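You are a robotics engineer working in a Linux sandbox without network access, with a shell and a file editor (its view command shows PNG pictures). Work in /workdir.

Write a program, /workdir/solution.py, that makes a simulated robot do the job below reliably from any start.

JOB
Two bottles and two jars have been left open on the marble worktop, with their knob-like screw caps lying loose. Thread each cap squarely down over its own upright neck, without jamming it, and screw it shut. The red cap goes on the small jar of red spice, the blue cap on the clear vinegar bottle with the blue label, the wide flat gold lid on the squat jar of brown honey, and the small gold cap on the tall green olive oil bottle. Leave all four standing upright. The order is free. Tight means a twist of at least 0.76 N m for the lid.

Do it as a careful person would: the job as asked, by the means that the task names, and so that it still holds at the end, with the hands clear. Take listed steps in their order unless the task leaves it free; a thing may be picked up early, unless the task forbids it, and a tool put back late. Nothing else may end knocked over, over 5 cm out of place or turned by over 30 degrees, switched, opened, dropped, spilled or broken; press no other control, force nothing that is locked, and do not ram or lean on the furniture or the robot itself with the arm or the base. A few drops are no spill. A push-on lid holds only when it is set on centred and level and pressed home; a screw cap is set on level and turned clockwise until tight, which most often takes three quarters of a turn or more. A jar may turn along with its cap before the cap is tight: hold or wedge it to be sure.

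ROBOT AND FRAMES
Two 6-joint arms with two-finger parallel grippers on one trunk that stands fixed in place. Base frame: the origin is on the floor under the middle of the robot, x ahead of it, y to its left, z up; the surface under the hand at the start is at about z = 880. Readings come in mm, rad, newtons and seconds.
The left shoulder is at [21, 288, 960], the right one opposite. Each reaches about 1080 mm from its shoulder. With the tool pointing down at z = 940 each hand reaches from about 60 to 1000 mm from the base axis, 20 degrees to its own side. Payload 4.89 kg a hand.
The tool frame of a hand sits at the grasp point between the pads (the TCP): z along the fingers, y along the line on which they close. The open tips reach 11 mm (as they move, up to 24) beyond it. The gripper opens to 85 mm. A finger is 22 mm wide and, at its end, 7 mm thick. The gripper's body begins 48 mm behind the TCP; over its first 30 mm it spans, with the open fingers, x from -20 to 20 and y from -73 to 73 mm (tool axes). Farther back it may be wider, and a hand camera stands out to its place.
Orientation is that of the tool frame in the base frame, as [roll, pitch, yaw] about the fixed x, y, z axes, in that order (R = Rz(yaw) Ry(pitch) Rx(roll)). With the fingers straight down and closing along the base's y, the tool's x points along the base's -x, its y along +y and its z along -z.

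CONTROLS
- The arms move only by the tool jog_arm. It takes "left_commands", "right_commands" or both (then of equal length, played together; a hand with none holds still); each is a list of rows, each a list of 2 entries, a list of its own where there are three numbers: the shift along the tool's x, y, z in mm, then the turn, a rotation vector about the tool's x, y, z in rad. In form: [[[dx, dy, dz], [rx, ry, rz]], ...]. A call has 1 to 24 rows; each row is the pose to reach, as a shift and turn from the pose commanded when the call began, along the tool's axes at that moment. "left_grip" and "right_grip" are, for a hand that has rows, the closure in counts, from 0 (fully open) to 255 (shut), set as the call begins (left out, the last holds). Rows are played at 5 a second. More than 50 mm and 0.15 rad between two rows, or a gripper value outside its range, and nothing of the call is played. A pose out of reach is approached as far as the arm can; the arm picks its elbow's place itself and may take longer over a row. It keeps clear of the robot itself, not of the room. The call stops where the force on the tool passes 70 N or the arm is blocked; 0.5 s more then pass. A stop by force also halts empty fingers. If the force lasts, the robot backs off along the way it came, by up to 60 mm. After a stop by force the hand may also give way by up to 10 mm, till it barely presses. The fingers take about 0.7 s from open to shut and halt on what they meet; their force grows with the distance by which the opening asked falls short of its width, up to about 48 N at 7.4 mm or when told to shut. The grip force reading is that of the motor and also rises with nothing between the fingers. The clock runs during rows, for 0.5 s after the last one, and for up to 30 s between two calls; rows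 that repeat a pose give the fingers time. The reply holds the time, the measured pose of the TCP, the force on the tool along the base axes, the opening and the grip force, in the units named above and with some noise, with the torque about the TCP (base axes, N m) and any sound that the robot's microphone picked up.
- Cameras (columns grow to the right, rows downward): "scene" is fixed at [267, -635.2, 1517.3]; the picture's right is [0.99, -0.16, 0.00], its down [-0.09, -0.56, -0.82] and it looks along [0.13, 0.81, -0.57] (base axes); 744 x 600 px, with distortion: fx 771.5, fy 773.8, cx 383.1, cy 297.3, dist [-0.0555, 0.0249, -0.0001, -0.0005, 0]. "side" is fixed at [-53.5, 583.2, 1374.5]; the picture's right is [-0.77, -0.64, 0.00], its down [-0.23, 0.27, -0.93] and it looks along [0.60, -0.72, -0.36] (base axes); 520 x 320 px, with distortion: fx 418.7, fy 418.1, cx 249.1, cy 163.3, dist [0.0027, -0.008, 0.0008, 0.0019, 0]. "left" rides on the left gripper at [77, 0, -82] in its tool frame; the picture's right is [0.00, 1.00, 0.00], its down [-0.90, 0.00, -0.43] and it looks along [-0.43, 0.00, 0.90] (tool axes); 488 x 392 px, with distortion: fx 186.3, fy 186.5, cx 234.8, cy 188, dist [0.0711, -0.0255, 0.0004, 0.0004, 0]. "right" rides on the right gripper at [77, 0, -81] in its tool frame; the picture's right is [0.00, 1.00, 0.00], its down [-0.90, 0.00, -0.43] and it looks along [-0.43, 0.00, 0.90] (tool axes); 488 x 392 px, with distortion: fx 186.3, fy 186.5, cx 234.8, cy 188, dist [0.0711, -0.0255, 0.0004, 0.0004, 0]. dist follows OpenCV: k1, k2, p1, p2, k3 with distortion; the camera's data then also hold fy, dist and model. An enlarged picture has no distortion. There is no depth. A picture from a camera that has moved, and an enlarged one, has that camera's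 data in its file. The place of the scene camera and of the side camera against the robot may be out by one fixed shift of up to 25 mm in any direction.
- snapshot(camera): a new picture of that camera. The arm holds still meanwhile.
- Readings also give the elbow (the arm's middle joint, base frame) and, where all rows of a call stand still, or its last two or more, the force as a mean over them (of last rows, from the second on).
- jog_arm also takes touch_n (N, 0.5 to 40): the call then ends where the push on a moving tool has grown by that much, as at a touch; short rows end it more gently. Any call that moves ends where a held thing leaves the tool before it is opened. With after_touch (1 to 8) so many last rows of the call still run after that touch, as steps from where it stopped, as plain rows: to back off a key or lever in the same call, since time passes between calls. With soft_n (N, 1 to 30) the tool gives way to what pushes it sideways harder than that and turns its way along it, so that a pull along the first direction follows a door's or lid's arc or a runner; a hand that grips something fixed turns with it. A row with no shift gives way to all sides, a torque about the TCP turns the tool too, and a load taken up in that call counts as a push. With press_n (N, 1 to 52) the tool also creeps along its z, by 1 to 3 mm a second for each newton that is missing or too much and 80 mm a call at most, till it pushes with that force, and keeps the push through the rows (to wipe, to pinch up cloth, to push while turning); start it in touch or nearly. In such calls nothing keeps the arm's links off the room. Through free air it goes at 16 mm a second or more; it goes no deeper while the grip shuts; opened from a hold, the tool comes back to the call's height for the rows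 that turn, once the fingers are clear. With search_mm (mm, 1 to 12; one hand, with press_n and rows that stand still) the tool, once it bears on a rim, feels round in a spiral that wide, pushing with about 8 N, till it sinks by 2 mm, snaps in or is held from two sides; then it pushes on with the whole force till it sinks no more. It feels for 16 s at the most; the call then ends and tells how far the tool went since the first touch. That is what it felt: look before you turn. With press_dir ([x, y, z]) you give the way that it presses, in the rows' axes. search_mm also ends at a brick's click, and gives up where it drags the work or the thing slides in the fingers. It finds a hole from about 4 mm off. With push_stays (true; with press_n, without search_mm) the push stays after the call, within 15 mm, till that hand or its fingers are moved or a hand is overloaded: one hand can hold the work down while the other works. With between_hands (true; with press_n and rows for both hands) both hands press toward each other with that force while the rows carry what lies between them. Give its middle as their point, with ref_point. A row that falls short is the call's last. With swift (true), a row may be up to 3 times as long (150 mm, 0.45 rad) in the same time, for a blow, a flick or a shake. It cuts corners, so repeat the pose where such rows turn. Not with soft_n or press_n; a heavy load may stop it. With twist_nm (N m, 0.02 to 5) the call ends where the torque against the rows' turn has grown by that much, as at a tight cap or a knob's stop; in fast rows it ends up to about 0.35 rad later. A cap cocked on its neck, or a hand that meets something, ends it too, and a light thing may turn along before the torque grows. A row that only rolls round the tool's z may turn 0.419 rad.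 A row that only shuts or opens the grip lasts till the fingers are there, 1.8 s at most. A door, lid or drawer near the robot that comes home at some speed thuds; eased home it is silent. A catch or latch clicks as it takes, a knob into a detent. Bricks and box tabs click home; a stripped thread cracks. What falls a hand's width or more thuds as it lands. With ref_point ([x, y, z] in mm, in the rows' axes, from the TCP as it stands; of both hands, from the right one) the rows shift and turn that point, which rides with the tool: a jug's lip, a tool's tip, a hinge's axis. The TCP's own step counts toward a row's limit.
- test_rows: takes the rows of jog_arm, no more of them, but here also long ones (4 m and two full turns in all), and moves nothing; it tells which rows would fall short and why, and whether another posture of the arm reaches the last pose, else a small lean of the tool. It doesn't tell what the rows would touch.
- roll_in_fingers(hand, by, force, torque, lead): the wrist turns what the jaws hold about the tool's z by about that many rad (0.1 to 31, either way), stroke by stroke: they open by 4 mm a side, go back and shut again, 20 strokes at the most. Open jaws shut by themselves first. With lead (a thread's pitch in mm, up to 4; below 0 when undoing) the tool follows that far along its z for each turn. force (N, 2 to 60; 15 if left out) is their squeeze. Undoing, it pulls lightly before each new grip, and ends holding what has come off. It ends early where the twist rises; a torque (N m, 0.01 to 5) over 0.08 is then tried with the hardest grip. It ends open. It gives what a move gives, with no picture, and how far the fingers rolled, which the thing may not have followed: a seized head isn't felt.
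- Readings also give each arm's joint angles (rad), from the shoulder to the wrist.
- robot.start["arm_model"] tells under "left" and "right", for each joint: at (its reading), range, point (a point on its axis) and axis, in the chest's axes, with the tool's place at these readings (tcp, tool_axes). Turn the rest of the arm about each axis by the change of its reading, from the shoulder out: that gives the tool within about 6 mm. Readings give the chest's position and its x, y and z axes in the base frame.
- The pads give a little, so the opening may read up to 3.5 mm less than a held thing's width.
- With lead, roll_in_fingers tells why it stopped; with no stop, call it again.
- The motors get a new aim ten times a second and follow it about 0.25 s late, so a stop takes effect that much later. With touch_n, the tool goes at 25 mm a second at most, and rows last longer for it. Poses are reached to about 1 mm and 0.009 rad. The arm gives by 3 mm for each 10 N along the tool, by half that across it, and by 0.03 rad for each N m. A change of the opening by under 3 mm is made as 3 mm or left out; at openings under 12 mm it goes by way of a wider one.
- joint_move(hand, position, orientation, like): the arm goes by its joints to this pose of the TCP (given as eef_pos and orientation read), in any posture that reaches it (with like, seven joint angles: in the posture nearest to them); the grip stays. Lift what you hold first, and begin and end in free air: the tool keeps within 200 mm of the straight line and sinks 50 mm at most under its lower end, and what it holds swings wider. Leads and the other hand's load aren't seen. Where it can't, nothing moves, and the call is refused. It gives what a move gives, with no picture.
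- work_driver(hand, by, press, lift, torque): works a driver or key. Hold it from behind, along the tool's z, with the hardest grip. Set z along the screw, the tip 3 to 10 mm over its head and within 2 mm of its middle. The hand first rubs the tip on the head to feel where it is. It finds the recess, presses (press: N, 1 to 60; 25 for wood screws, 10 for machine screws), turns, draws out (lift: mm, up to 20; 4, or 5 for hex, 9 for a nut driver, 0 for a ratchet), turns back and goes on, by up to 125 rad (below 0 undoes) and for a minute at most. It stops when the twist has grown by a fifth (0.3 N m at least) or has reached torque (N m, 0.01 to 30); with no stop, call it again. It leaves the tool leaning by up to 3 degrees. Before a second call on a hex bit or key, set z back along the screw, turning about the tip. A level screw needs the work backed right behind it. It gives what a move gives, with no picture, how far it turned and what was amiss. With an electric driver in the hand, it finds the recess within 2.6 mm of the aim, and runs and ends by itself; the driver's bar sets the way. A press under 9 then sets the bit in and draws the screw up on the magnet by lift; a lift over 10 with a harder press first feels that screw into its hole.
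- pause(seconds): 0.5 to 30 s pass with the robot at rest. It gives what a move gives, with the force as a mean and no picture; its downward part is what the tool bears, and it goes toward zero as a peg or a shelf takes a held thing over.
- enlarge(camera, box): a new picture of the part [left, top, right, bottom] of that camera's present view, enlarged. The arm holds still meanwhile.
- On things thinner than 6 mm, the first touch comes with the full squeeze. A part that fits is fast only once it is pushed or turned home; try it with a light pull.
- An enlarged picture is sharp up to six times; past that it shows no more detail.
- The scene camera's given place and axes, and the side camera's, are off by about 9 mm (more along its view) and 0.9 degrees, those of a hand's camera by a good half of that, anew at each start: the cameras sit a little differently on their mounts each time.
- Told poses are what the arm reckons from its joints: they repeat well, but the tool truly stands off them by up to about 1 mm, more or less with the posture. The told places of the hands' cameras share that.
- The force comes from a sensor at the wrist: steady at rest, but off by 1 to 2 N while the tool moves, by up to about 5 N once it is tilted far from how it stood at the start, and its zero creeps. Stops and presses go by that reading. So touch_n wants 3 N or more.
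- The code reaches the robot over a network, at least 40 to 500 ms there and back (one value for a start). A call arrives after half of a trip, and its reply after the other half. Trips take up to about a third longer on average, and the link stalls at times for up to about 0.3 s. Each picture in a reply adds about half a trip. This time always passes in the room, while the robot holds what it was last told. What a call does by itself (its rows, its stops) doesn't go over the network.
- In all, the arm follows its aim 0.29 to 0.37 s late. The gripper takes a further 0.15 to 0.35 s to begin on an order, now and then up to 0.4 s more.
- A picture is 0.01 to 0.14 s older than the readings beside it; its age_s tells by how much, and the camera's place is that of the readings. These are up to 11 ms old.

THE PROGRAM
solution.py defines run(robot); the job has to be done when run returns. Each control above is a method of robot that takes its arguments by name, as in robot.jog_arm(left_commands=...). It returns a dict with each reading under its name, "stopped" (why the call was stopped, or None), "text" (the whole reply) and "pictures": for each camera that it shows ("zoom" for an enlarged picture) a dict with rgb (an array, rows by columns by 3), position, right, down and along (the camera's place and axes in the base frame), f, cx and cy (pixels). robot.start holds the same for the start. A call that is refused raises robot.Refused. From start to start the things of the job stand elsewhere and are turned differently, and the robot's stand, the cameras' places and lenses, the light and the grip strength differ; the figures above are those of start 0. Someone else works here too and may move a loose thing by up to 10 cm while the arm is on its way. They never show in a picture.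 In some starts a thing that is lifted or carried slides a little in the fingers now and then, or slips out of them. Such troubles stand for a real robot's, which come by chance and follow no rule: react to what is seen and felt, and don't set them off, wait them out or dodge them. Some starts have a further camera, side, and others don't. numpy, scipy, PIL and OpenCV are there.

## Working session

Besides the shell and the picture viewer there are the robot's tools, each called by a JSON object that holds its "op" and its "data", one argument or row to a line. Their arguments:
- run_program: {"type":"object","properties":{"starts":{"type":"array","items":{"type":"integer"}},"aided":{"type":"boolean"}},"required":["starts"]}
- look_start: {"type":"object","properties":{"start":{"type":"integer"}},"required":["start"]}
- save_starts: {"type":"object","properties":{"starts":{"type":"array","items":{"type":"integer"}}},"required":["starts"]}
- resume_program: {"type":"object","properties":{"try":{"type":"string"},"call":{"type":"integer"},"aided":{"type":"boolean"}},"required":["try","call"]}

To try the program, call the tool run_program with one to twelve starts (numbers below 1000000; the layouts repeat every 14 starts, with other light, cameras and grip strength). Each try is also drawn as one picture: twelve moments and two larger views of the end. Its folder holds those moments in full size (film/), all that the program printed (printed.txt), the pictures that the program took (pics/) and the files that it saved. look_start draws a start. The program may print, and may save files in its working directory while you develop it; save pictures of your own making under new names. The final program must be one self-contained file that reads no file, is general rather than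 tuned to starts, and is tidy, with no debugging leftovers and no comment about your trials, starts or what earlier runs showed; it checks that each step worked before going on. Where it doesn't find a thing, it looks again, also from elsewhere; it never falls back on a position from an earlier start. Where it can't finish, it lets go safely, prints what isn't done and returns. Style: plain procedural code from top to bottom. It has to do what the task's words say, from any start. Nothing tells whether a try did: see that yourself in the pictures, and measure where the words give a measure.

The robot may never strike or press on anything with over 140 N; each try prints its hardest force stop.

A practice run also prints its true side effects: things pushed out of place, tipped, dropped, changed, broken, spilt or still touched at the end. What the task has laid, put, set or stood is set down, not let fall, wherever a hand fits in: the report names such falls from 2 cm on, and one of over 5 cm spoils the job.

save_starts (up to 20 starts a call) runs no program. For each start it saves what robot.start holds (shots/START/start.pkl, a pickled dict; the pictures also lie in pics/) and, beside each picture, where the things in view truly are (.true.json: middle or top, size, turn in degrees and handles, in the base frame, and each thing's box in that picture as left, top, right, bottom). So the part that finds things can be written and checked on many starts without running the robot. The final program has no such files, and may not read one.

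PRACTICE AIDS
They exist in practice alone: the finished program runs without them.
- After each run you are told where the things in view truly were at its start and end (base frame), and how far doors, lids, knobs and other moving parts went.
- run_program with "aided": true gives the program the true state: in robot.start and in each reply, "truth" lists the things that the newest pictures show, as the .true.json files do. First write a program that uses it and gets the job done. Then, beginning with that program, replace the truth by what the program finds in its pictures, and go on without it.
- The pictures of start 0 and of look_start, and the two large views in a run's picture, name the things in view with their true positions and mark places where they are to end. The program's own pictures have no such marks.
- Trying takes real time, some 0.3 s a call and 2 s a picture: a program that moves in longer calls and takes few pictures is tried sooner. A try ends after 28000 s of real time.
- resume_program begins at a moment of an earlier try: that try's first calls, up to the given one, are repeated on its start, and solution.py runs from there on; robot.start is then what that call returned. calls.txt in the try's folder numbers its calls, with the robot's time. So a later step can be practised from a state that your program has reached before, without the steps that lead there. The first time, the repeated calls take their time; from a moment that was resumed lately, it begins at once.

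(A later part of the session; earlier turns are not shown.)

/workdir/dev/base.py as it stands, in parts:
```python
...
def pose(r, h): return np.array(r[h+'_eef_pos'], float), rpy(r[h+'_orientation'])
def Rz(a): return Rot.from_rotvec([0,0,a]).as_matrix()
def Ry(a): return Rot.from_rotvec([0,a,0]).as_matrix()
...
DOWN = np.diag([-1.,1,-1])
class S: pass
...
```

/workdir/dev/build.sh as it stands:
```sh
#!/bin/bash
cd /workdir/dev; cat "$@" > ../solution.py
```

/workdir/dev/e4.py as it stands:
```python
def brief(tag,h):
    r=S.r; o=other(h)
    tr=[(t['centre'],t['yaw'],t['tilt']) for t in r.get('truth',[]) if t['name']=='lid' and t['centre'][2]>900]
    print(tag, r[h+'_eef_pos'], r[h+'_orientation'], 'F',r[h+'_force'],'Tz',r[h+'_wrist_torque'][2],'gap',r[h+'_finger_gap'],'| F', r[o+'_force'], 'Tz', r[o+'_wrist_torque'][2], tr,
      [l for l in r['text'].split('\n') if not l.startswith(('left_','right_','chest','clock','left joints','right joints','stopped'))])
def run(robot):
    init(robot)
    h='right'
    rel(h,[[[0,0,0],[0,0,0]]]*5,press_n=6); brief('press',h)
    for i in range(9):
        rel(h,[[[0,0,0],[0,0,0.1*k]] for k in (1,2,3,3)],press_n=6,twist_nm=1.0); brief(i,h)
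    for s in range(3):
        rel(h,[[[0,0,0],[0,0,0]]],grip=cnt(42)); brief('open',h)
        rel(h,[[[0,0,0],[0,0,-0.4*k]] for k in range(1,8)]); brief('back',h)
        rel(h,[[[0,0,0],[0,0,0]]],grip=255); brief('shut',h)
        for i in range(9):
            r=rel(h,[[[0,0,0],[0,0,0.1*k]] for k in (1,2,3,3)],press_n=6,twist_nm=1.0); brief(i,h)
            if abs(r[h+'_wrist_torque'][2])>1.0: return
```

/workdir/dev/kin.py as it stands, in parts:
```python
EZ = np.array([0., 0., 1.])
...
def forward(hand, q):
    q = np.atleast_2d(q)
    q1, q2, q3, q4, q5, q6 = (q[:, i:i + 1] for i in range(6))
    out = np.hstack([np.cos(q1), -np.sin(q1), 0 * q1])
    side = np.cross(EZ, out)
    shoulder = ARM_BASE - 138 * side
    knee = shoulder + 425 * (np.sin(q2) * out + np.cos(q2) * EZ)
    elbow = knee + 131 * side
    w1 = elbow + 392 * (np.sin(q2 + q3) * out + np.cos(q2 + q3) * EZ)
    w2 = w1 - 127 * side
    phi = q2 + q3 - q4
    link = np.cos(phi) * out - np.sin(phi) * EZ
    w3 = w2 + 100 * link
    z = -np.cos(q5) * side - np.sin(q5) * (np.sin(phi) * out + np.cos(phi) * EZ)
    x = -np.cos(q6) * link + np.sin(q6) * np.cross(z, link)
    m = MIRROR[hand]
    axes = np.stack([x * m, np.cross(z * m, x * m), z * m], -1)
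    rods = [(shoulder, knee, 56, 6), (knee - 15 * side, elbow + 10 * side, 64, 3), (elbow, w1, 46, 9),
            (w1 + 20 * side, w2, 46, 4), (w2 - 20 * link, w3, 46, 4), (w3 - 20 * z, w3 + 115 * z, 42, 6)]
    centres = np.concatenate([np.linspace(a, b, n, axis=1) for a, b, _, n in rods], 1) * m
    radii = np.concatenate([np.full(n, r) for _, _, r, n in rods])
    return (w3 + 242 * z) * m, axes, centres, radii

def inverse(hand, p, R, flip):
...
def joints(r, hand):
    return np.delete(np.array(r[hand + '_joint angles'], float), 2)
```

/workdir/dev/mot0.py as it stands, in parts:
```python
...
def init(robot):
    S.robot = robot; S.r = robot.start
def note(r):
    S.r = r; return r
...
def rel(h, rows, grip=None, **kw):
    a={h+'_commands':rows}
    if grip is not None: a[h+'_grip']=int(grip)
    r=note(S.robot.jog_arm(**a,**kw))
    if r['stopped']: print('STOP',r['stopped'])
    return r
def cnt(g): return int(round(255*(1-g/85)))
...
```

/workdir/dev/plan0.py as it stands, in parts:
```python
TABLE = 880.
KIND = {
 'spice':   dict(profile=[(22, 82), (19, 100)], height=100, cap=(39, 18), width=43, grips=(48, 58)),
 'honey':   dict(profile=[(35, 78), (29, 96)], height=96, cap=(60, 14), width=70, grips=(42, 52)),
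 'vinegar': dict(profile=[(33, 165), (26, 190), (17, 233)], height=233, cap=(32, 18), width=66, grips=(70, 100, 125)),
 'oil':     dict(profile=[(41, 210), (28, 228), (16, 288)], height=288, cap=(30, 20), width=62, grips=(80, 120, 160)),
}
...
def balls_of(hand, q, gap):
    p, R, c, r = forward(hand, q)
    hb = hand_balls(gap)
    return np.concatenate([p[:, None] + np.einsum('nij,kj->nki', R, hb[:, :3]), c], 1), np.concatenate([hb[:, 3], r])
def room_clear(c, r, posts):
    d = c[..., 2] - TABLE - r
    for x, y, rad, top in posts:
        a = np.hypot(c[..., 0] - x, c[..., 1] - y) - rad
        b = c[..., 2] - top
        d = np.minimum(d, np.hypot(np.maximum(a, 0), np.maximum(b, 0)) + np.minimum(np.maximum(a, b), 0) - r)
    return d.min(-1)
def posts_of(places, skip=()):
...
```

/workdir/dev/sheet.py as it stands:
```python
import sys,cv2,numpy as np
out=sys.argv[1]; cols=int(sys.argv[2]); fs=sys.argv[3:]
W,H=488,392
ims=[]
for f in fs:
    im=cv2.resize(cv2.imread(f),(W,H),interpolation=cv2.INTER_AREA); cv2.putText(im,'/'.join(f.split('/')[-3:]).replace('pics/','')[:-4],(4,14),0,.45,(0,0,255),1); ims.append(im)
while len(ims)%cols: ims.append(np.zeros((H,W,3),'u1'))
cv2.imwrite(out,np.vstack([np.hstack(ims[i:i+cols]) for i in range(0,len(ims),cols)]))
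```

{"op": "resume_program", "data": {
  "try": "004_start0",
  "call": 24,
  "aided": true
}}

```text
start 0: the program ran to its end; ended at 73 s after 21 calls; force stops 0; side effects: vinegar is still touched; vinegar/cap is still touched; picture: runs/005_start0/film.png
truly, at the start (base frame, mm): spice jar middle [447.0, -11.0, 930.0], turned 130.0 degrees; honey jar middle [536.0, 95.0, 928.0], turned -90.0 degrees; bottle of white vinegar middle [492.0, -223.0, 996.0], turned 58.0 degrees; olive oil bottle middle [522.0, 183.0, 1024.0], turned -110.0 degrees; lid middle [370.0, -100.0, 889.0], turned 90.0 degrees
truly, at the end (base frame, mm): spice jar middle [447.0, -11.0, 930.0], turned 130.0 degrees; honey jar middle [536.0, 95.0, 928.0], turned -90.0 degrees; bottle of white vinegar middle [491.0, -223.0, 997.0], turned 54.0 degrees; olive oil bottle middle [522.0, 183.0, 1024.0], turned -110.0 degrees; lid middle [491.0, -223.0, 1108.0], turned -176.0 degrees; egg middle [629.0, -246.0, 904.0], turned 77.0 degrees; egg middle [630.0, -191.0, 904.0], turned 77.0 degrees; egg dish middle [665.0, -210.0, 894.0], turned 90.0 degrees; granite pestle middle [570.0, -385.0, 898.0], turned 90.0 degrees; egg middle [696.0, -245.0, 904.0], turned 78.0 degrees; egg middle [696.0, -192.0, 904.0], turned 80.0 degrees; granite mortar middle [657.0, -385.0, 913.0], turned 90.0 degrees; lid middle [370.0, 40.0, 889.0], turned 90.0 degrees; salt mill top middle [610.0, -510.0, 1009.0], turned to 0.0 degrees (shut 0.0, open 360.0); salt mill middle [610.0, -510.0, 934.0], turned 90.0 degrees; peeled garlic clove middle [784.0, -363.0, 893.0], turned 84.0 degrees
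truly, parts that move: salt mill top turns from 0 (shut) to 360 (open) degrees: 0 at the start, 0 to 0 on the way, 0 at the end; pepper mill top turns from 0 (shut) to 360 (open) degrees: 0 at the start, 0 to 0 on the way, 0 at the end
25.3] [-3.14, 0.002, 1.646] F [-1.7, -1.7, 6.4] Tz 0.01 gap 30.7 | F [-1.8, -1.2, 0.0] Tz 0.19 [([492.0, -223.0, 1110.0], 15.0, 0)] []
5 [491.7, -223.4, 1125.1] [-3.136, 0.003, 1.344] F [-0.9, -1.2, 4.4] Tz 0.03 gap 31.4 | F [-1.4, -0.1, -0.1] Tz 0.18 [([492.0, -222.0, 1109.0], -2.0, 0)] []
6 [492.0, -223.6, 1124.9] [-3.136, 0.005, 1.047] F [-1.6, -1.0, 4.7] Tz 0.03 gap 31.4 | F [-0.5, -0.3, 0.0] Tz 0.16 [([492.0, -223.0, 1109.0], -19.0, 0)] []
7 [491.9, -223.6, 1124.7] [-3.138, 0.003, 0.745] F [-2.2, -0.9, 7.5] Tz 0.03 gap 31.4 | F [0.1, -0.4, -0.5] Tz 0.16 [([492.0, -223.0, 1109.0], -36.0, 0)] []
8 [491.3, -223.4, 1124.6] [-3.138, 0.0, 0.445] F [-2.4, -0.8, 7.3] Tz 0.04 gap 31.4 | F [-0.8, -0.5, -0.2] Tz 0.17 [([492.0, -223.0, 1109.0], -53.0, 0)] []
open [491.3, -223.4, 1124.6] [-3.138, 0.0, 0.444] F [0.0, 0.0, 0.1] Tz 0.0 gap 41.9 | F [-1.9, -1.4, -0.3] Tz 0.18 [([492.0, -223.0, 1109.0], -53.0, 0)] []
back [492.6, -222.8, 1122.0] [-3.14, -0.002, -3.042] F [-0.4, 0.4, -0.4] Tz 0.0 gap 41.9 | F [-1.9, -1.2, -0.2] Tz 0.16 [([492.0, -223.0, 1109.0], -53.0, 0)] []
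shut [492.6, -223.0, 1122.0] [-3.14, -0.002, -3.044] F [-0.2, 0.1, 0.0] Tz -0.03 gap 31.4 | F [-2.0, -1.1, -0.1] Tz 0.16 [([492.0, -223.0, 1109.0], -53.0, 0)] []
0 [492.5, -223.3, 1121.6] [-3.14, 0.002, 2.945] F [-0.5, 0.1, 6.3] Tz 0.02 gap 31.4 | F [-1.8, -1.7, -0.7] Tz 0.17 [([492.0, -223.0, 1109.0], -70.0, 0)] []
1 [492.2, -223.4, 1121.3] [-3.14, 0.004, 2.646] F [-0.5, -0.9, 6.8] Tz 0.01 gap 31.4 | F [-1.6, -1.4, -0.7] Tz 0.16 [([492.0, -223.0, 1108.0], -86.0, 0)] []
2 [492.3, -223.5, 1121.2] [-3.14, 0.004, 2.349] F [-0.6, -0.4, 5.0] Tz 0.04 gap 31.4 | F [-1.4, -1.5, 0.2] Tz 0.15 [([492.0, -223.0, 1108.0], -103.0, 0)] []
3 [492.0, -223.8, 1120.9] [3.14, 0.003, 2.046] F [-0.5, -0.6, 6.9] Tz 0.04 gap 31.4 | F [-1.6, -2.1, -0.1] Tz 0.2 [([492.0, -223.0, 1108.0], -121.0, 0)] []
4 [492.0, -223.4, 1120.8] [-3.142, 0.005, 1.746] F [0.0, -1.0, 4.9] Tz 0.03 gap 31.4 | F [-1.8, -0.5, 0.2] Tz 0.14 [([492.0, -223.0, 1108.0], -138.0, 0)] []
5 [491.8, -223.3, 1120.4] [-3.141, 0.005, 1.448] F [-0.4, -1.5, 4.8] Tz 0.17 gap 31.4 | F [-1.9, -1.1, 0.5] Tz 0.02 [([492.0, -223.0, 1108.0], -155.0, 0)] []
6 [491.9, -223.4, 1120.2] [-3.136, 0.005, 1.157] F [-1.7, -1.0, 6.6] Tz 0.31 gap 31.4 | F [-1.3, -0.7, 0.8] Tz -0.09 [([492.0, -223.0, 1108.0], -171.0, 0)] []
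7 [491.9, -222.4, 1120.0] [-3.138, -0.003, 0.878] F [-0.4, 1.8, 7.4] Tz 1.01 gap 31.4 | F [-0.5, -0.6, 0.4] Tz -0.82 [([491.0, -223.0, 1108.0], -176.0, 0)] []
```

```bash
cd /workdir/dev && cat runs 2>/dev/null; tail -2 ../runs/005_start0/calls.txt; head -7 ../runs/005_start0/printed.txt; sed -n '1,/^def run/p' e4.py | head -n -1 > brief.py; cat > e5.py <<'EOF'
def run(robot):
    init(robot)
    h='right'
    for i in range(3):
        note(robot.pause(seconds=1.5)); brief('pause',h)
    rel(h,[[[0,0,0],[0,0,0]]],grip=cnt(42)); brief('open',h)
    rel(h,[[[0,0,-2],[0,0,-0.14*k]] for k in range(1,12)]); brief('back',h)
    rel(h,[[[0,0,0],[0,0,0]]],grip=255); brief('shut',h)
    for i in range(22):
        r=rel(h,[[[0,0,0],[0,0,0.03*k]] for k in (1,2,2)]); brief(i,h)
    for i in range(6):
        r=rel(h,[[[0,0,0],[0,0,0.1*k]] for k in (1,2,3,4)]); brief(i,h)
EOF
./build.sh base.py kin.py plan0.py mot0.py brief.py e5.py
```

```text
44 71.6 s jog_arm
45 73.3 s jog_arm
press [492.7, -223.1, 1126.4] [-3.138, 0.0, -3.139] F [0.1, 0.3, 5.1] Tz -0.03 gap 31.4 | F [-2.8, -2.5, 0.4] Tz 0.34 [([492.0, -223.0, 1111.0], 100.0, 0)] []
0 [492.8, -223.3, 1126.2] [-3.14, 0.003, 2.848] F [-0.9, -0.3, 6.7] Tz 0.02 gap 31.4 | F [-2.2, -2.0, 0.3] Tz 0.25 [([492.0, -223.0, 1110.0], 83.0, 0)] []
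1 [492.7, -223.4, 1126.0] [-3.138, 0.004, 2.548] F [0.1, -0.1, 4.0] Tz 0.02 gap 30.7 | F [-2.4, -1.7, 0.4] Tz 0.24 [([492.0, -223.0, 1110.0], 66.0, 0)] []
2 [492.6, -223.7, 1125.7] [3.14, 0.002, 2.248] F [-1.0, -0.8, 6.1] Tz 0.03 gap 31.4 | F [-2.1, -1.6, 0.5] Tz 0.23 [([492.0, -223.0, 1110.0], 49.0, 0)] []
3 [492.4, -223.3, 1125.5] [3.141, 0.005, 1.942] F [-1.7, -1.7, 7.2] Tz 0.04 gap 30.7 | F [-1.0, -0.8, -0.2] Tz 0.16 [([492.0, -223.0, 1110.0], 32.0, 0)] []
4 [492.1, -223.8, 1125.3] [-3.14, 0.002, 1.646] F [-1.7, -1.7, 6.4] Tz 0.01 gap 30.7 | F [-1.8, -1.2, 0.0] Tz 0.19 [([492.0, -223.0, 1110.0], 15.0, 0)] []
5 [491.7, -223.4, 1125.1] [-3.136, 0.003, 1.344] F [-0.9, -1.2, 4.4] Tz 0.03 gap 31.4 | F [-1.4, -0.1, -0.1] Tz 0.18 [([492.0, -222.0, 1109.0], -2.0, 0)] []
```

{"op": "resume_program", "data": {
  "try": "005_start0",
  "call": 45,
  "aided": true
}}

```text
start 0: the program ran to its end; ended at 126 s after 34 calls; force stops 0; side effects: vinegar is still touched; vinegar/cap is still touched; picture: runs/006_start0/film.png
truly, at the start (base frame, mm): spice jar middle [447.0, -11.0, 930.0], turned 130.0 degrees; honey jar middle [536.0, 95.0, 928.0], turned -90.0 degrees; bottle of white vinegar middle [492.0, -223.0, 996.0], turned 58.0 degrees; olive oil bottle middle [522.0, 183.0, 1024.0], turned -110.0 degrees; lid middle [370.0, -100.0, 889.0], turned 90.0 degrees
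truly, at the end (base frame, mm): spice jar middle [447.0, -11.0, 930.0], turned 130.0 degrees; honey jar middle [536.0, 95.0, 928.0], turned -90.0 degrees; bottle of white vinegar middle [492.0, -224.0, 997.0], turned 54.0 degrees; olive oil bottle middle [522.0, 183.0, 1024.0], turned -110.0 degrees; lid middle [494.0, -227.0, 1108.0], turned -176.0 degrees; egg middle [629.0, -246.0, 904.0], turned 77.0 degrees; egg middle [630.0, -191.0, 904.0], turned 77.0 degrees; egg dish middle [665.0, -210.0, 894.0], turned 90.0 degrees; granite pestle middle [570.0, -385.0, 898.0], turned 90.0 degrees; egg middle [696.0, -245.0, 904.0], turned 78.0 degrees; egg middle [696.0, -192.0, 904.0], turned 80.0 degrees; granite mortar middle [657.0, -385.0, 913.0], turned 90.0 degrees; salt mill top middle [610.0, -510.0, 1009.0], turned to 0.0 degrees (shut 0.0, open 360.0); lid middle [370.0, 40.0, 889.0], turned 90.0 degrees; salt mill middle [610.0, -510.0, 934.0], turned 90.0 degrees; peeled garlic clove middle [784.0, -363.0, 893.0], turned 84.0 degrees
truly, parts that move: salt mill top turns from 0 (shut) to 360 (open) degrees: 0 at the start, 0 to 0 on the way, 0 at the end
0], -175.0, 0)] []
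16 [492.0, -222.9, 1119.5] [-3.142, 0.003, 1.395] F [-2.0, -2.6, -0.7] Tz 1.04 gap 31.4 | F [0.5, 1.9, 0.1] Tz -0.81 [([492.0, -222.0, 1108.0], -176.0, 0)] []
17 [492.2, -223.4, 1119.4] [-3.14, 0.0, 1.339] F [-2.3, -2.0, 0.1] Tz 1.13 gap 31.4 | F [1.5, 1.3, 0.0] Tz -0.9 [([492.0, -222.0, 1108.0], -176.0, 0)] []
18 [492.3, -223.1, 1119.4] [-3.14, 0.005, 1.274] F [-2.7, -0.8, 0.0] Tz 0.98 gap 31.7 | F [0.5, 0.3, 0.6] Tz -0.69 [([492.0, -222.0, 1108.0], -176.0, 0)] []
19 [492.2, -223.4, 1119.3] [-3.138, 0.002, 1.21] F [-2.6, -1.1, -0.4] Tz 0.91 gap 31.7 | F [0.5, 0.5, 0.5] Tz -0.61 [([493.0, -222.0, 1108.0], -176.0, 0)] []
20 [492.0, -223.1, 1119.1] [-3.14, 0.004, 1.145] F [-2.6, -1.9, -0.2] Tz 0.89 gap 31.7 | F [0.4, 0.9, 0.1] Tz -0.65 [([492.0, -222.0, 1108.0], -176.0, 0)] []
21 [492.0, -223.1, 1119.0] [-3.14, 0.007, 1.091] F [-1.8, -1.5, -0.5] Tz 0.9 gap 31.4 | F [-0.1, 0.8, 0.2] Tz -0.62 [([492.0, -222.0, 1108.0], -176.0, 0)] []
0 [492.6, -222.3, 1117.8] [-3.138, -0.005, 0.688] F [0.7, 2.1, 0.1] Tz 0.89 gap 31.7 | F [-2.9, -2.4, 1.0] Tz -0.74 [([491.0, -223.0, 1108.0], -176.0, 0)] []
1 [491.7, -223.0, 1118.0] [-3.14, 0.005, 0.289] F [-2.9, -0.2, 0.0] Tz 0.9 gap 31.7 | F [0.3, -0.9, 2.2] Tz -0.57 [([494.0, -222.0, 1108.0], -176.0, 1)] []
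2 [492.2, -223.6, 1118.1] [-3.138, 0.005, 0.241] F [-2.6, 1.7, -0.3] Tz 0.84 gap 31.4 | F [0.6, -2.3, 1.5] Tz -0.61 [([493.0, -223.0, 1108.0], -175.0, 1)] ['right hand out of reach, approached as far as the arm can: row 1 (row 1: joint 6 at its end (1 is at the shoulder); short by 1.0 mm and 0.052 rad)']
3 [492.3, -225.0, 1118.1] [-3.133, 0.005, 0.235] F [-2.5, 2.8, -0.1] Tz 0.81 gap 31.4 | F [1.3, -3.6, 1.5] Tz -0.67 [([494.0, -225.0, 1108.0], -176.0, 1)] ['right hand out of reach, approached as far as the arm can: row 1 (row 1: joint 6 at its end (1 is at the shoulder); short by 1.0 mm and 0.087 rad)']
4 [492.3, -226.2, 1118.2] [-3.131, 0.005, 0.234] F [-2.7, 3.7, 0.2] Tz 0.76 gap 31.4 | F [1.3, -5.5, 1.2] Tz -0.61 [([494.0, -226.0, 1108.0], -175.0, 1)] ['right hand out of reach, approached as far as the arm can: row 1 (row 1: joint 6 at its end (1 is at the shoulder); short by 1.0 mm and 0.087 rad)']
5 [492.8, -227.3, 1118.3] [-3.126, 0.005, 0.225] F [-3.0, 4.5, -0.1] Tz 0.79 gap 31.4 | F [1.3, -5.2, 1.8] Tz -0.65 [([494.0, -227.0, 1108.0], -176.0, 2)] ['right hand out of reach, approached as far as the arm can: row 1 (row 1: joint 6 at its end (1 is at the shoulder); short by 1.0 mm and 0.087 rad)']
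```

```bash
cd /workdir; head -23 runs/006_start0/printed.txt
```

```text
pause [492.0, -222.2, 1120.2] [-3.135, -0.003, 0.875] F [-0.2, 2.1, 7.6] Tz 0.9 gap 31.4 | F [-1.6, -0.6, 0.4] Tz -0.72 [([491.0, -223.0, 1108.0], -175.0, 0)] []
pause [492.0, -222.1, 1120.2] [-3.133, -0.005, 0.873] F [-0.4, 2.3, 7.6] Tz 0.85 gap 31.4 | F [-1.8, -0.5, 0.4] Tz -0.67 [([491.0, -223.0, 1108.0], -175.0, 0)] []
pause [491.9, -222.0, 1120.2] [-3.129, -0.007, 0.869] F [-0.7, 2.6, 7.4] Tz 0.73 gap 31.4 | F [-2.3, -0.5, 0.4] Tz -0.56 [([491.0, -223.0, 1108.0], -175.0, 0)] []
open [492.0, -222.0, 1120.2] [-3.126, -0.007, 0.873] F [-0.1, 0.1, 0.0] Tz 0.0 gap 42.2 | F [-2.7, -1.0, 0.3] Tz 0.34 [([492.0, -222.0, 1108.0], -173.0, 0)] []
back [492.6, -223.1, 1119.2] [-3.14, 0.0, 2.382] F [0.0, 0.9, -0.2] Tz 0.0 gap 42.2 | F [-2.5, -0.7, 0.4] Tz 0.31 [([492.0, -222.0, 1108.0], -173.0, 0)] []
shut [492.5, -223.3, 1119.4] [-3.138, 0.0, 2.381] F [0.1, 0.1, 0.2] Tz 0.01 gap 31.4 | F [-2.2, -0.8, 0.3] Tz 0.29 [([492.0, -222.0, 1108.0], -173.0, 0)] []
0 [492.3, -223.2, 1119.4] [-3.138, 0.0, 2.346] F [-0.7, -0.4, 0.1] Tz 0.78 gap 31.4 | F [-1.0, 0.5, 0.1] Tz -0.45 [([492.0, -222.0, 1108.0], -175.0, 0)] []
1 [492.3, -223.3, 1119.4] [-3.138, 0.0, 2.293] F [-0.5, -1.2, -0.2] Tz 0.99 gap 31.4 | F [-1.3, 0.8, 0.2] Tz -0.71 [([491.0, -222.0, 1108.0], -176.0, 0)] []
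2 [492.2, -223.4, 1119.4] [-3.137, 0.0, 2.238] F [-0.6, -1.0, -0.3] Tz 1.13 gap 31.4 | F [-1.2, 0.8, 0.0] Tz -0.81 [([491.0, -222.0, 1108.0], -176.0, 0)] []
3 [492.1, -223.3, 1119.4] [-3.138, -0.002, 2.171] F [-0.3, -0.5, -0.1] Tz 0.99 gap 31.7 | F [-1.2, 0.2, 0.0] Tz -0.7 [([492.0, -222.0, 1108.0], -176.0, 0)] []
4 [492.1, -223.1, 1119.5] [-3.138, -0.002, 2.114] F [-0.7, -0.4, 0.0] Tz 0.95 gap 31.7 | F [-1.4, 0.0, 0.1] Tz -0.66 [([491.0, -222.0, 1108.0], -176.0, 0)] []
5 [491.9, -223.1, 1119.5] [-3.14, -0.002, 2.046] F [0.0, -0.2, -0.3] Tz 0.88 gap 31.7 | F [-1.7, -0.1, 0.1] Tz -0.6 [([491.0, -222.0, 1108.0], -175.0, 0)] []
6 [492.3, -223.2, 1119.5] [-3.136, -0.002, 1.99] F [-0.8, -1.3, 0.3] Tz 0.78 gap 31.4 | F [-1.1, 0.3, 0.2] Tz -0.5 [([492.0, -222.0, 1108.0], -175.0, 0)] []
7 [492.1, -223.3, 1119.5] [-3.138, -0.001, 1.925] F [-0.3, -0.7, -0.6] Tz 0.74 gap 31.4 | F [-1.2, -0.1, 0.2] Tz -0.48 [([492.0, -222.0, 1108.0], -175.0, 0)] []
8 [492.0, -223.2, 1119.5] [-3.136, -0.001, 1.869] F [-0.5, -0.6, -0.3] Tz 0.87 gap 30.7 | F [-1.1, -0.3, 0.0] Tz -0.61 [([492.0, -222.0, 1108.0], -175.0, 0)] []
9 [492.4, -223.3, 1119.5] [-3.136, -0.002, 1.815] F [-1.6, -1.3, -0.2] Tz 1.04 gap 31.4 | F [0.0, 0.2, -0.2] Tz -0.75 [([492.0, -222.0, 1108.0], -176.0, 0)] []
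10 [492.0, -222.9, 1119.5] [-3.138, 0.003, 1.754] F [-0.9, -1.8, 0.1] Tz 1.07 gap 31.4 | F [-0.3, 1.6, -0.1] Tz -0.83 [([492.0, -222.0, 1108.0], -176.0, 0)] []
11 [492.3, -223.2, 1119.5] [-3.138, -0.002, 1.691] F [-1.7, -1.1, -0.4] Tz 0.99 gap 31.7 | F [0.0, 1.0, 0.0] Tz -0.75 [([492.0, -222.0, 1108.0], -176.0, 0)] []
12 [492.0, -223.2, 1119.4] [-3.138, -0.002, 1.628] F [-1.1, -0.3, -0.2] Tz 0.88 gap 31.7 | F [-0.5, 0.2, -0.1] Tz -0.65 [([492.0, -222.0, 1108.0], -175.0, 0)] []
13 [492.4, -223.4, 1119.5] [-3.136, 0.0, 1.565] F [-2.5, -1.4, -0.1] Tz 0.76 gap 31.4 | F [0.4, 0.2, 0.1] Tz -0.55 [([492.0, -222.0, 1108.0], -175.0, 0)] []
14 [492.1, -222.8, 1119.5] [-3.14, 0.004, 1.506] F [-1.2, -2.1, -0.4] Tz 0.66 gap 31.4 | F [-0.2, 0.8, 0.4] Tz -0.46 [([492.0, -222.0, 1108.0], -175.0, 0)] []
15 [492.1, -223.2, 1119.5] [-3.14, 0.0, 1.449] F [-1.1, -1.5, -0.6] Tz 0.85 gap 30.7 | F [0.2, 0.4, 0.4] Tz -0.64 [([492.0, -222.0, 1108.0], -175.0, 0)] []
16 [492.0, -222.9, 1119.5] [-3.142, 0.003, 1.395] F [-2.0, -2.6, -0.7] Tz 1.04 gap 31.4 | F [0.5, 1.9, 0.1] Tz -0.81 [([492.0, -222.0, 1108.0], -176.0, 0)] []
```

```bash
cd /workdir/dev && cat > e6.py <<'EOF'
SIDE={'left':1,'right':-1}
def line(h,p,R,step=45.,hold=1,grip=None):
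    """straight move, roll taken the way that joint 6 allows"""
    p0,R0=pose(S.r,h); q0=joints(S.r,h); q1=inverse(h,p,R,1)[0]
    assert np.isfinite(q1).all(), (h,p)
    n=int(np.ceil(max(np.linalg.norm(p-p0)/step, np.abs(q1-q0).max()/0.10, (abs(q1[5]-q0[5])+abs(q1[0]-q0[0]))/0.13,1)))
    _,Rs,_,_=forward(h,np.linspace(q0,q1,n+1)[1:]); ps=np.linspace(p0,p,n+1)[1:]
    for i in range(0,n,20):
        pa,Ra=(p0,R0) if i==0 else (ps[i-1],Rs[i-1])
        rows=[[(Ra.T@(a-pa)).tolist(),Rot.from_matrix(Ra.T@b).as_rotvec().tolist()] for a,b in zip(ps[i:i+20],Rs[i:i+20])]
        rel(h,rows+rows[-1:]*hold,grip=grip)
def shot(h,box,tag,log):
    r=S.robot.enlarge(camera=h,box=[float(b) for b in box]); c=dict(r['pictures']['zoom'])
    c['rgb']=cv2.imencode('.png',c['rgb'])[1]
    log.append(dict(hand=h,tag=tag,cam=c,pose=pose(S.r,h),q=joints(S.r,h),truth=r.get('truth')))
def run(robot):
    init(robot); log=[]
    tr={t['name']:t for t in robot.start['truth']}
    places={k:np.array(tr[n]['centre'][:2]) for k,n in dict(spice='spice jar',honey='honey jar',vinegar='bottle of white vinegar',oil='olive oil bottle').items()}
    caps=dict(spice_cap=(370,40),vinegar_cap=(370,-100),honey_cap=(380,150),oil_cap=(370,250))
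    which={32:'vinegar_cap',39:'spice_cap',60:'honey_cap'}.get(int(tr['lid']['size'][0]),'oil_cap')
    sh=np.array(tr['lid']['centre'][:2])-caps[which]
    places.update({k:v+sh for k,v in caps.items()})
    posts=posts_of(places)
    park=lambda h: line(h,np.array([330,420*SIDE[h],1300.]),DOWN)
    park('right')
    for h in ('left','right'):
        s=SIDE[h]
        for i,(x,y,z,roll,pitch) in enumerate([(430,100,1270,0,0),(430,100,1270,85,0),(430,100,1270,-85,0),(430,100,1270,-165,0),(570,150,1280,0,25),(330,150,1270,0,-20),(430,330,1270,0,0)]):
            line(h,np.array([x,y*s,z],float),Rz(np.radians(roll*s))@Ry(np.radians(pitch))@DOWN,hold=2)
            shot(h,[113,40,357,236],f'survey{i}',log)
        for k in (['oil','honey','honey_cap','oil_cap'] if h=='left' else ['vinegar','spice','spice_cap','vinegar_cap']):
            top=TABLE+(KIND[k[:-4]]['cap'][1] if k.endswith('cap') else KIND[k]['height'])
            for rep in range(2):
              done=False
              for dz in range(150,400,20):
                for roll in ([0,30,-30,60,-60,90,-90] if rep==0 else [-130*s,-90*s,90*s,130*s,-50*s,50*s]):
                    R=Rz(np.radians(roll))@DOWN
                    p=np.array([*(places[k]+np.random.uniform(-5,5,2)*(rep==0)),top+dz])-R@[77,0,-81]
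                    q=inverse(h,p+np.arange(0,max(1250-p[2],1),30)[:,None]*EZ,np.tile(R,(len(np.arange(0,max(1250-p[2],1),30)),1,1)),1)
                    if np.isfinite(q).all() and room_clear(*balls_of(h,q,85),posts).min()>25: done=True; break
                if done: break
              line(h,np.array([p[0],p[1],max(p[2],1250)]),R); line(h,p,R,hold=2)
              w=488/4.
              shot(h,[235-w/2,99-w*.4016,235+w/2,99+w*.4016],k,log)
              line(h,np.array([p[0],p[1],max(p[2],1250)]),R)
        park(h)
    pickle.dump(dict(log=log,places=places,start={h:pose(robot.start,h) for h in SIDE},yaw=tr['olive oil bottle']['yaw']),open('data.pkl','wb'))
EOF
./build.sh base.py kin.py plan0.py mot0.py e6.py
```

```text
(no output)
```

{"op": "run_program", "data": {
  "starts": [0,10],
  "aided": true
}}

```text
start 0: the program crashed; ended at 41 s after 17 calls; force stops 0; side effects: none; picture: runs/007_start0/film.png
truly, at the start (base frame, mm): spice jar middle [447.0, -11.0, 930.0], turned 130.0 degrees; honey jar middle [536.0, 95.0, 928.0], turned -90.0 degrees; bottle of white vinegar middle [492.0, -223.0, 996.0], turned 58.0 degrees; olive oil bottle middle [522.0, 183.0, 1024.0], turned -110.0 degrees; lid middle [370.0, -100.0, 889.0], turned 90.0 degrees
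truly, at the end (base frame, mm): spice jar middle [447.0, -11.0, 930.0], turned 130.0 degrees; honey jar middle [536.0, 95.0, 928.0], turned -90.0 degrees; bottle of white vinegar middle [492.0, -223.0, 996.0], turned 58.0 degrees; olive oil bottle middle [522.0, 183.0, 1024.0], turned -110.0 degrees; lid middle [380.0, 270.0, 890.0], turned 90.0 degrees; salt mill top middle [610.0, -510.0, 1009.0], turned to 0.0 degrees (shut 0.0, open 360.0); lid middle [380.0, 150.0, 887.0], turned 90.0 degrees; pepper mill top middle [600.0, -590.0, 1009.0], turned to 0.0 degrees (shut 0.0, open 360.0); glass scraps bowl middle [660.0, 255.0, 913.0], turned 90.0 degrees
truly, parts that move: salt mill top turns from 0 (shut) to 360 (open) degrees: 0 at the start, 0 to 0 on the way, 0 at the end; pepper mill top turns from 0 (shut) to 360 (open) degrees: 0 at the start, 0 to 0 on the way, 0 at the end
Traceback (most recent call last):
  File "solution.py", line 224, in run
    line(h,np.array([p[0],p[1],max(p[2],1250)]),R); line(h,p,R,hold=2)
    ~~~~^^^^^^^^^^^^^^^^^^^^^^^^^^^^^^^^^^^^^^^^^^
  File "solution.py", line 186, in line
    assert np.isfinite(q1).all(), (h,p)
           ~~~~~~~~~~~~~~~~~~~^^
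AssertionError: ('left', array([ 524.29400331,  101.93741641, 1477.        ]))

start 10: the program crashed; ended at 38 s after 17 calls; force stops 0; side effects: none; picture: runs/007_start10/film.png
truly, at the start (base frame, mm): spice jar middle [375.0, -76.0, 930.0], turned 164.0 degrees; honey jar middle [469.0, 72.0, 928.0], turned 107.0 degrees; bottle of white vinegar middle [404.0, -204.0, 996.0], turned 110.0 degrees; olive oil bottle middle [457.0, 187.0, 1024.0], turned -175.0 degrees; lid middle [320.0, -150.0, 889.0], turned 90.0 degrees; lid middle [330.0, 220.0, 890.0], turned 90.0 degrees; lid middle [330.0, 100.0, 887.0], turned 90.0 degrees; lid middle [320.0, -10.0, 889.0], turned 90.0 degrees; egg middle [580.0, -241.0, 904.0], turned 77.0 degrees
truly, at the end (base frame, mm): spice jar middle [375.0, -76.0, 930.0], turned 164.0 degrees; honey jar middle [469.0, 72.0, 928.0], turned 107.0 degrees; bottle of white vinegar middle [404.0, -204.0, 996.0], turned 110.0 degrees; olive oil bottle middle [457.0, 187.0, 1024.0], turned -175.0 degrees; salt mill top middle [560.0, -560.0, 1009.0], turned to 0.0 degrees (shut 0.0, open 360.0); lid middle [330.0, 220.0, 890.0], turned 90.0 degrees; glass scraps bowl middle [610.0, 205.0, 913.0], turned 90.0 degrees; pepper mill top middle [550.0, -640.0, 1009.0], turned to 0.0 degrees (shut 0.0, open 360.0); dial middle [710.0, 330.0, 928.0], turned to 0.0 degrees (shut 0.0, open 355.0); granite pestle middle [520.0, -435.0, 898.0], turned 90.0 degrees
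truly, parts that move: salt mill top turns from 0 (shut) to 360 (open) degrees: 0 at the start, 0 to 0 on the way, 0 at the end; pepper mill top turns from 0 (shut) to 360 (open) degrees: 0 at the start, 0 to 0 on the way, 0 at the end; dial turns from 0 (shut) to 355 (open) degrees: 0 at the start, 0 to 0 on the way, 0 at the end
Traceback (most recent call last):
  File "solution.py", line 224, in run
    line(h,np.array([p[0],p[1],max(p[2],1250)]),R); line(h,p,R,hold=2)
    ~~~~^^^^^^^^^^^^^^^^^^^^^^^^^^^^^^^^^^^^^^^^^^
  File "solution.py", line 186, in line
    assert np.isfinite(q1).all(), (h,p)
           ~~~~~~~~~~~~~~~~~~~^^
AssertionError: ('left', array([ 453.21741617,  106.12135042, 1477.        ]))
```

```bash
cd /workdir/dev && sed -i 's/rods = \[(shoulder, knee, 56, 6)/rods = [((shoulder + knee) \/ 2, knee, 56, 4)/' kin.py && sed -i 's/oil_cap=(370,250)/oil_cap=(380,270)/; s/    which={32/    tr["lid"]=[t for t in robot.start["truth"] if t["name"]=="lid"][0]; print([t for t in robot.start["truth"] if t["name"]=="lid"])\n    which={32/; s/{32:.vinegar_cap.,39:.spice_cap.,60:.honey_cap.}.get(int(tr\[.lid.\]\[.size.\]\[0\]),.oil_cap.)/"oil_cap" if tr["lid"]["size"][2]==20 else {32:"vinegar_cap",39:"spice_cap",60:"honey_cap"}[int(tr["lid"]["size"][0])]/' e6.py && grep -n which e6.py && ./build.sh base.py kin.py plan0.py mot0.py e6.py
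```

```text
22:    which="oil_cap" if tr["lid"]["size"][2]==20 else {32:"vinegar_cap",39:"spice_cap",60:"honey_cap"}[int(tr["lid"]["size"][0])]
23:    sh=np.array(tr['lid']['centre'][:2])-caps[which]
```

{"op": "run_program", "data": {
  "starts": [0,10],
  "aided": true
}}

```text
start 0: the program ran to its end; ended at 269 s after 111 calls; force stops 0; side effects: none; picture: runs/008_start0/film.png
truly, at the start (base frame, mm): spice jar middle [447.0, -11.0, 930.0], turned 130.0 degrees; honey jar middle [536.0, 95.0, 928.0], turned -90.0 degrees; bottle of white vinegar middle [492.0, -223.0, 996.0], turned 58.0 degrees; olive oil bottle middle [522.0, 183.0, 1024.0], turned -110.0 degrees; lid middle [370.0, -100.0, 889.0], turned 90.0 degrees
truly, at the end (base frame, mm): spice jar middle [447.0, -11.0, 930.0], turned 130.0 degrees; honey jar middle [536.0, 95.0, 928.0], turned -90.0 degrees; bottle of white vinegar middle [492.0, -223.0, 996.0], turned 58.0 degrees; olive oil bottle middle [522.0, 183.0, 1024.0], turned -110.0 degrees; salt mill top middle [610.0, -510.0, 1009.0], turned to 0.0 degrees (shut 0.0, open 360.0); pepper mill top middle [600.0, -590.0, 1009.0], turned to 0.0 degrees (shut 0.0, open 360.0); lid middle [380.0, 270.0, 890.0], turned 90.0 degrees
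truly, parts that move: salt mill top turns from 0 (shut) to 360 (open) degrees: 0 at the start, 0 to 0 on the way, 0 at the end; pepper mill top turns from 0 (shut) to 360 (open) degrees: 0 at the start, 0 to 0 on the way, 0 at the end; dial turns from 0 (shut) to 355 (open) degrees: 0 at the start, 0 to 0 on the way, 0 at the end; garlic press lever turns from 0 (shut) to 140 (open) degrees: -0 at the start, -0 to -0 on the way, -0 at the end
[{'name': 'lid', 'centre': [370.0, -100.0, 889.0], 'size': [32.0, 32.0, 18.0], 'yaw': 90.0, 'tilt': 0, 'foot_top_z': [880.0, 898.0]}]

start 10: the program ran to its end; ended at 232 s after 107 calls; force stops 0; side effects: none; picture: runs/008_start10/film.png
truly, at the start (base frame, mm): spice jar middle [375.0, -76.0, 930.0], turned 164.0 degrees; honey jar middle [469.0, 72.0, 928.0], turned 107.0 degrees; bottle of white vinegar middle [404.0, -204.0, 996.0], turned 110.0 degrees; olive oil bottle middle [457.0, 187.0, 1024.0], turned -175.0 degrees; lid middle [320.0, -150.0, 889.0], turned 90.0 degrees; lid middle [330.0, 220.0, 890.0], turned 90.0 degrees; lid middle [330.0, 100.0, 887.0], turned 90.0 degrees; lid middle [320.0, -10.0, 889.0], turned 90.0 degrees; egg middle [580.0, -241.0, 904.0], turned 77.0 degrees
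truly, at the end (base frame, mm): spice jar middle [375.0, -76.0, 930.0], turned 164.0 degrees; honey jar middle [469.0, 72.0, 928.0], turned 107.0 degrees; bottle of white vinegar middle [404.0, -204.0, 996.0], turned 110.0 degrees; olive oil bottle middle [457.0, 187.0, 1024.0], turned -175.0 degrees; salt mill top middle [560.0, -560.0, 1009.0], turned to 0.0 degrees (shut 0.0, open 360.0); pepper mill top middle [550.0, -640.0, 1009.0], turned to 0.0 degrees (shut 0.0, open 360.0); granite pestle middle [520.0, -435.0, 898.0], turned 90.0 degrees
truly, parts that move: salt mill top turns from 0 (shut) to 360 (open) degrees: 0 at the start, 0 to 0 on the way, 0 at the end; pepper mill top turns from 0 (shut) to 360 (open) degrees: 0 at the start, 0 to 0 on the way, 0 at the end; dial turns from 0 (shut) to 355 (open) degrees: 0 at the start, 0 to 0 on the way, 0 at the end; garlic press lever turns from 0 (shut) to 140 (open) degrees: -0 at the start, -0 to -0 on the way, -0 at the end
[{'name': 'lid', 'centre': [320.0, -150.0, 889.0], 'size': [32.0, 32.0, 18.0], 'yaw': 90.0, 'tilt': 0, 'foot_top_z': [880.0, 898.0]}, {'name': 'lid', 'centre': [330.0, 220.0, 890.0], 'size': [33.0, 33.0, 20.0], 'yaw': 90.0, 'tilt': 0, 'foot_top_z': [880.0, 900.0]}, {'name': 'lid', 'centre': [330.0, 100.0, 887.0], 'size': [60.0, 59.0, 14.0], 'yaw': 90.0, 'tilt': 0, 'foot_top_z': [880.0, 894.0]}, {'name': 'lid', 'centre': [320.0, -10.0, 889.0], 'size': [39.0, 39.0, 18.0], 'yaw': 90.0, 'tilt': 0, 'foot_top_z': [880.0, 898.0]}]
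```

```bash
cd /workdir; python3 dev/sheet.py pics/my_s.png 4 $(ls runs/008_start0/pics/*zoom.png | head -15); python3 dev/sheet.py pics/my_s2.png 4 $(ls runs/008_start0/pics/*zoom.png | tail -8)
```

```text
(no output)
```

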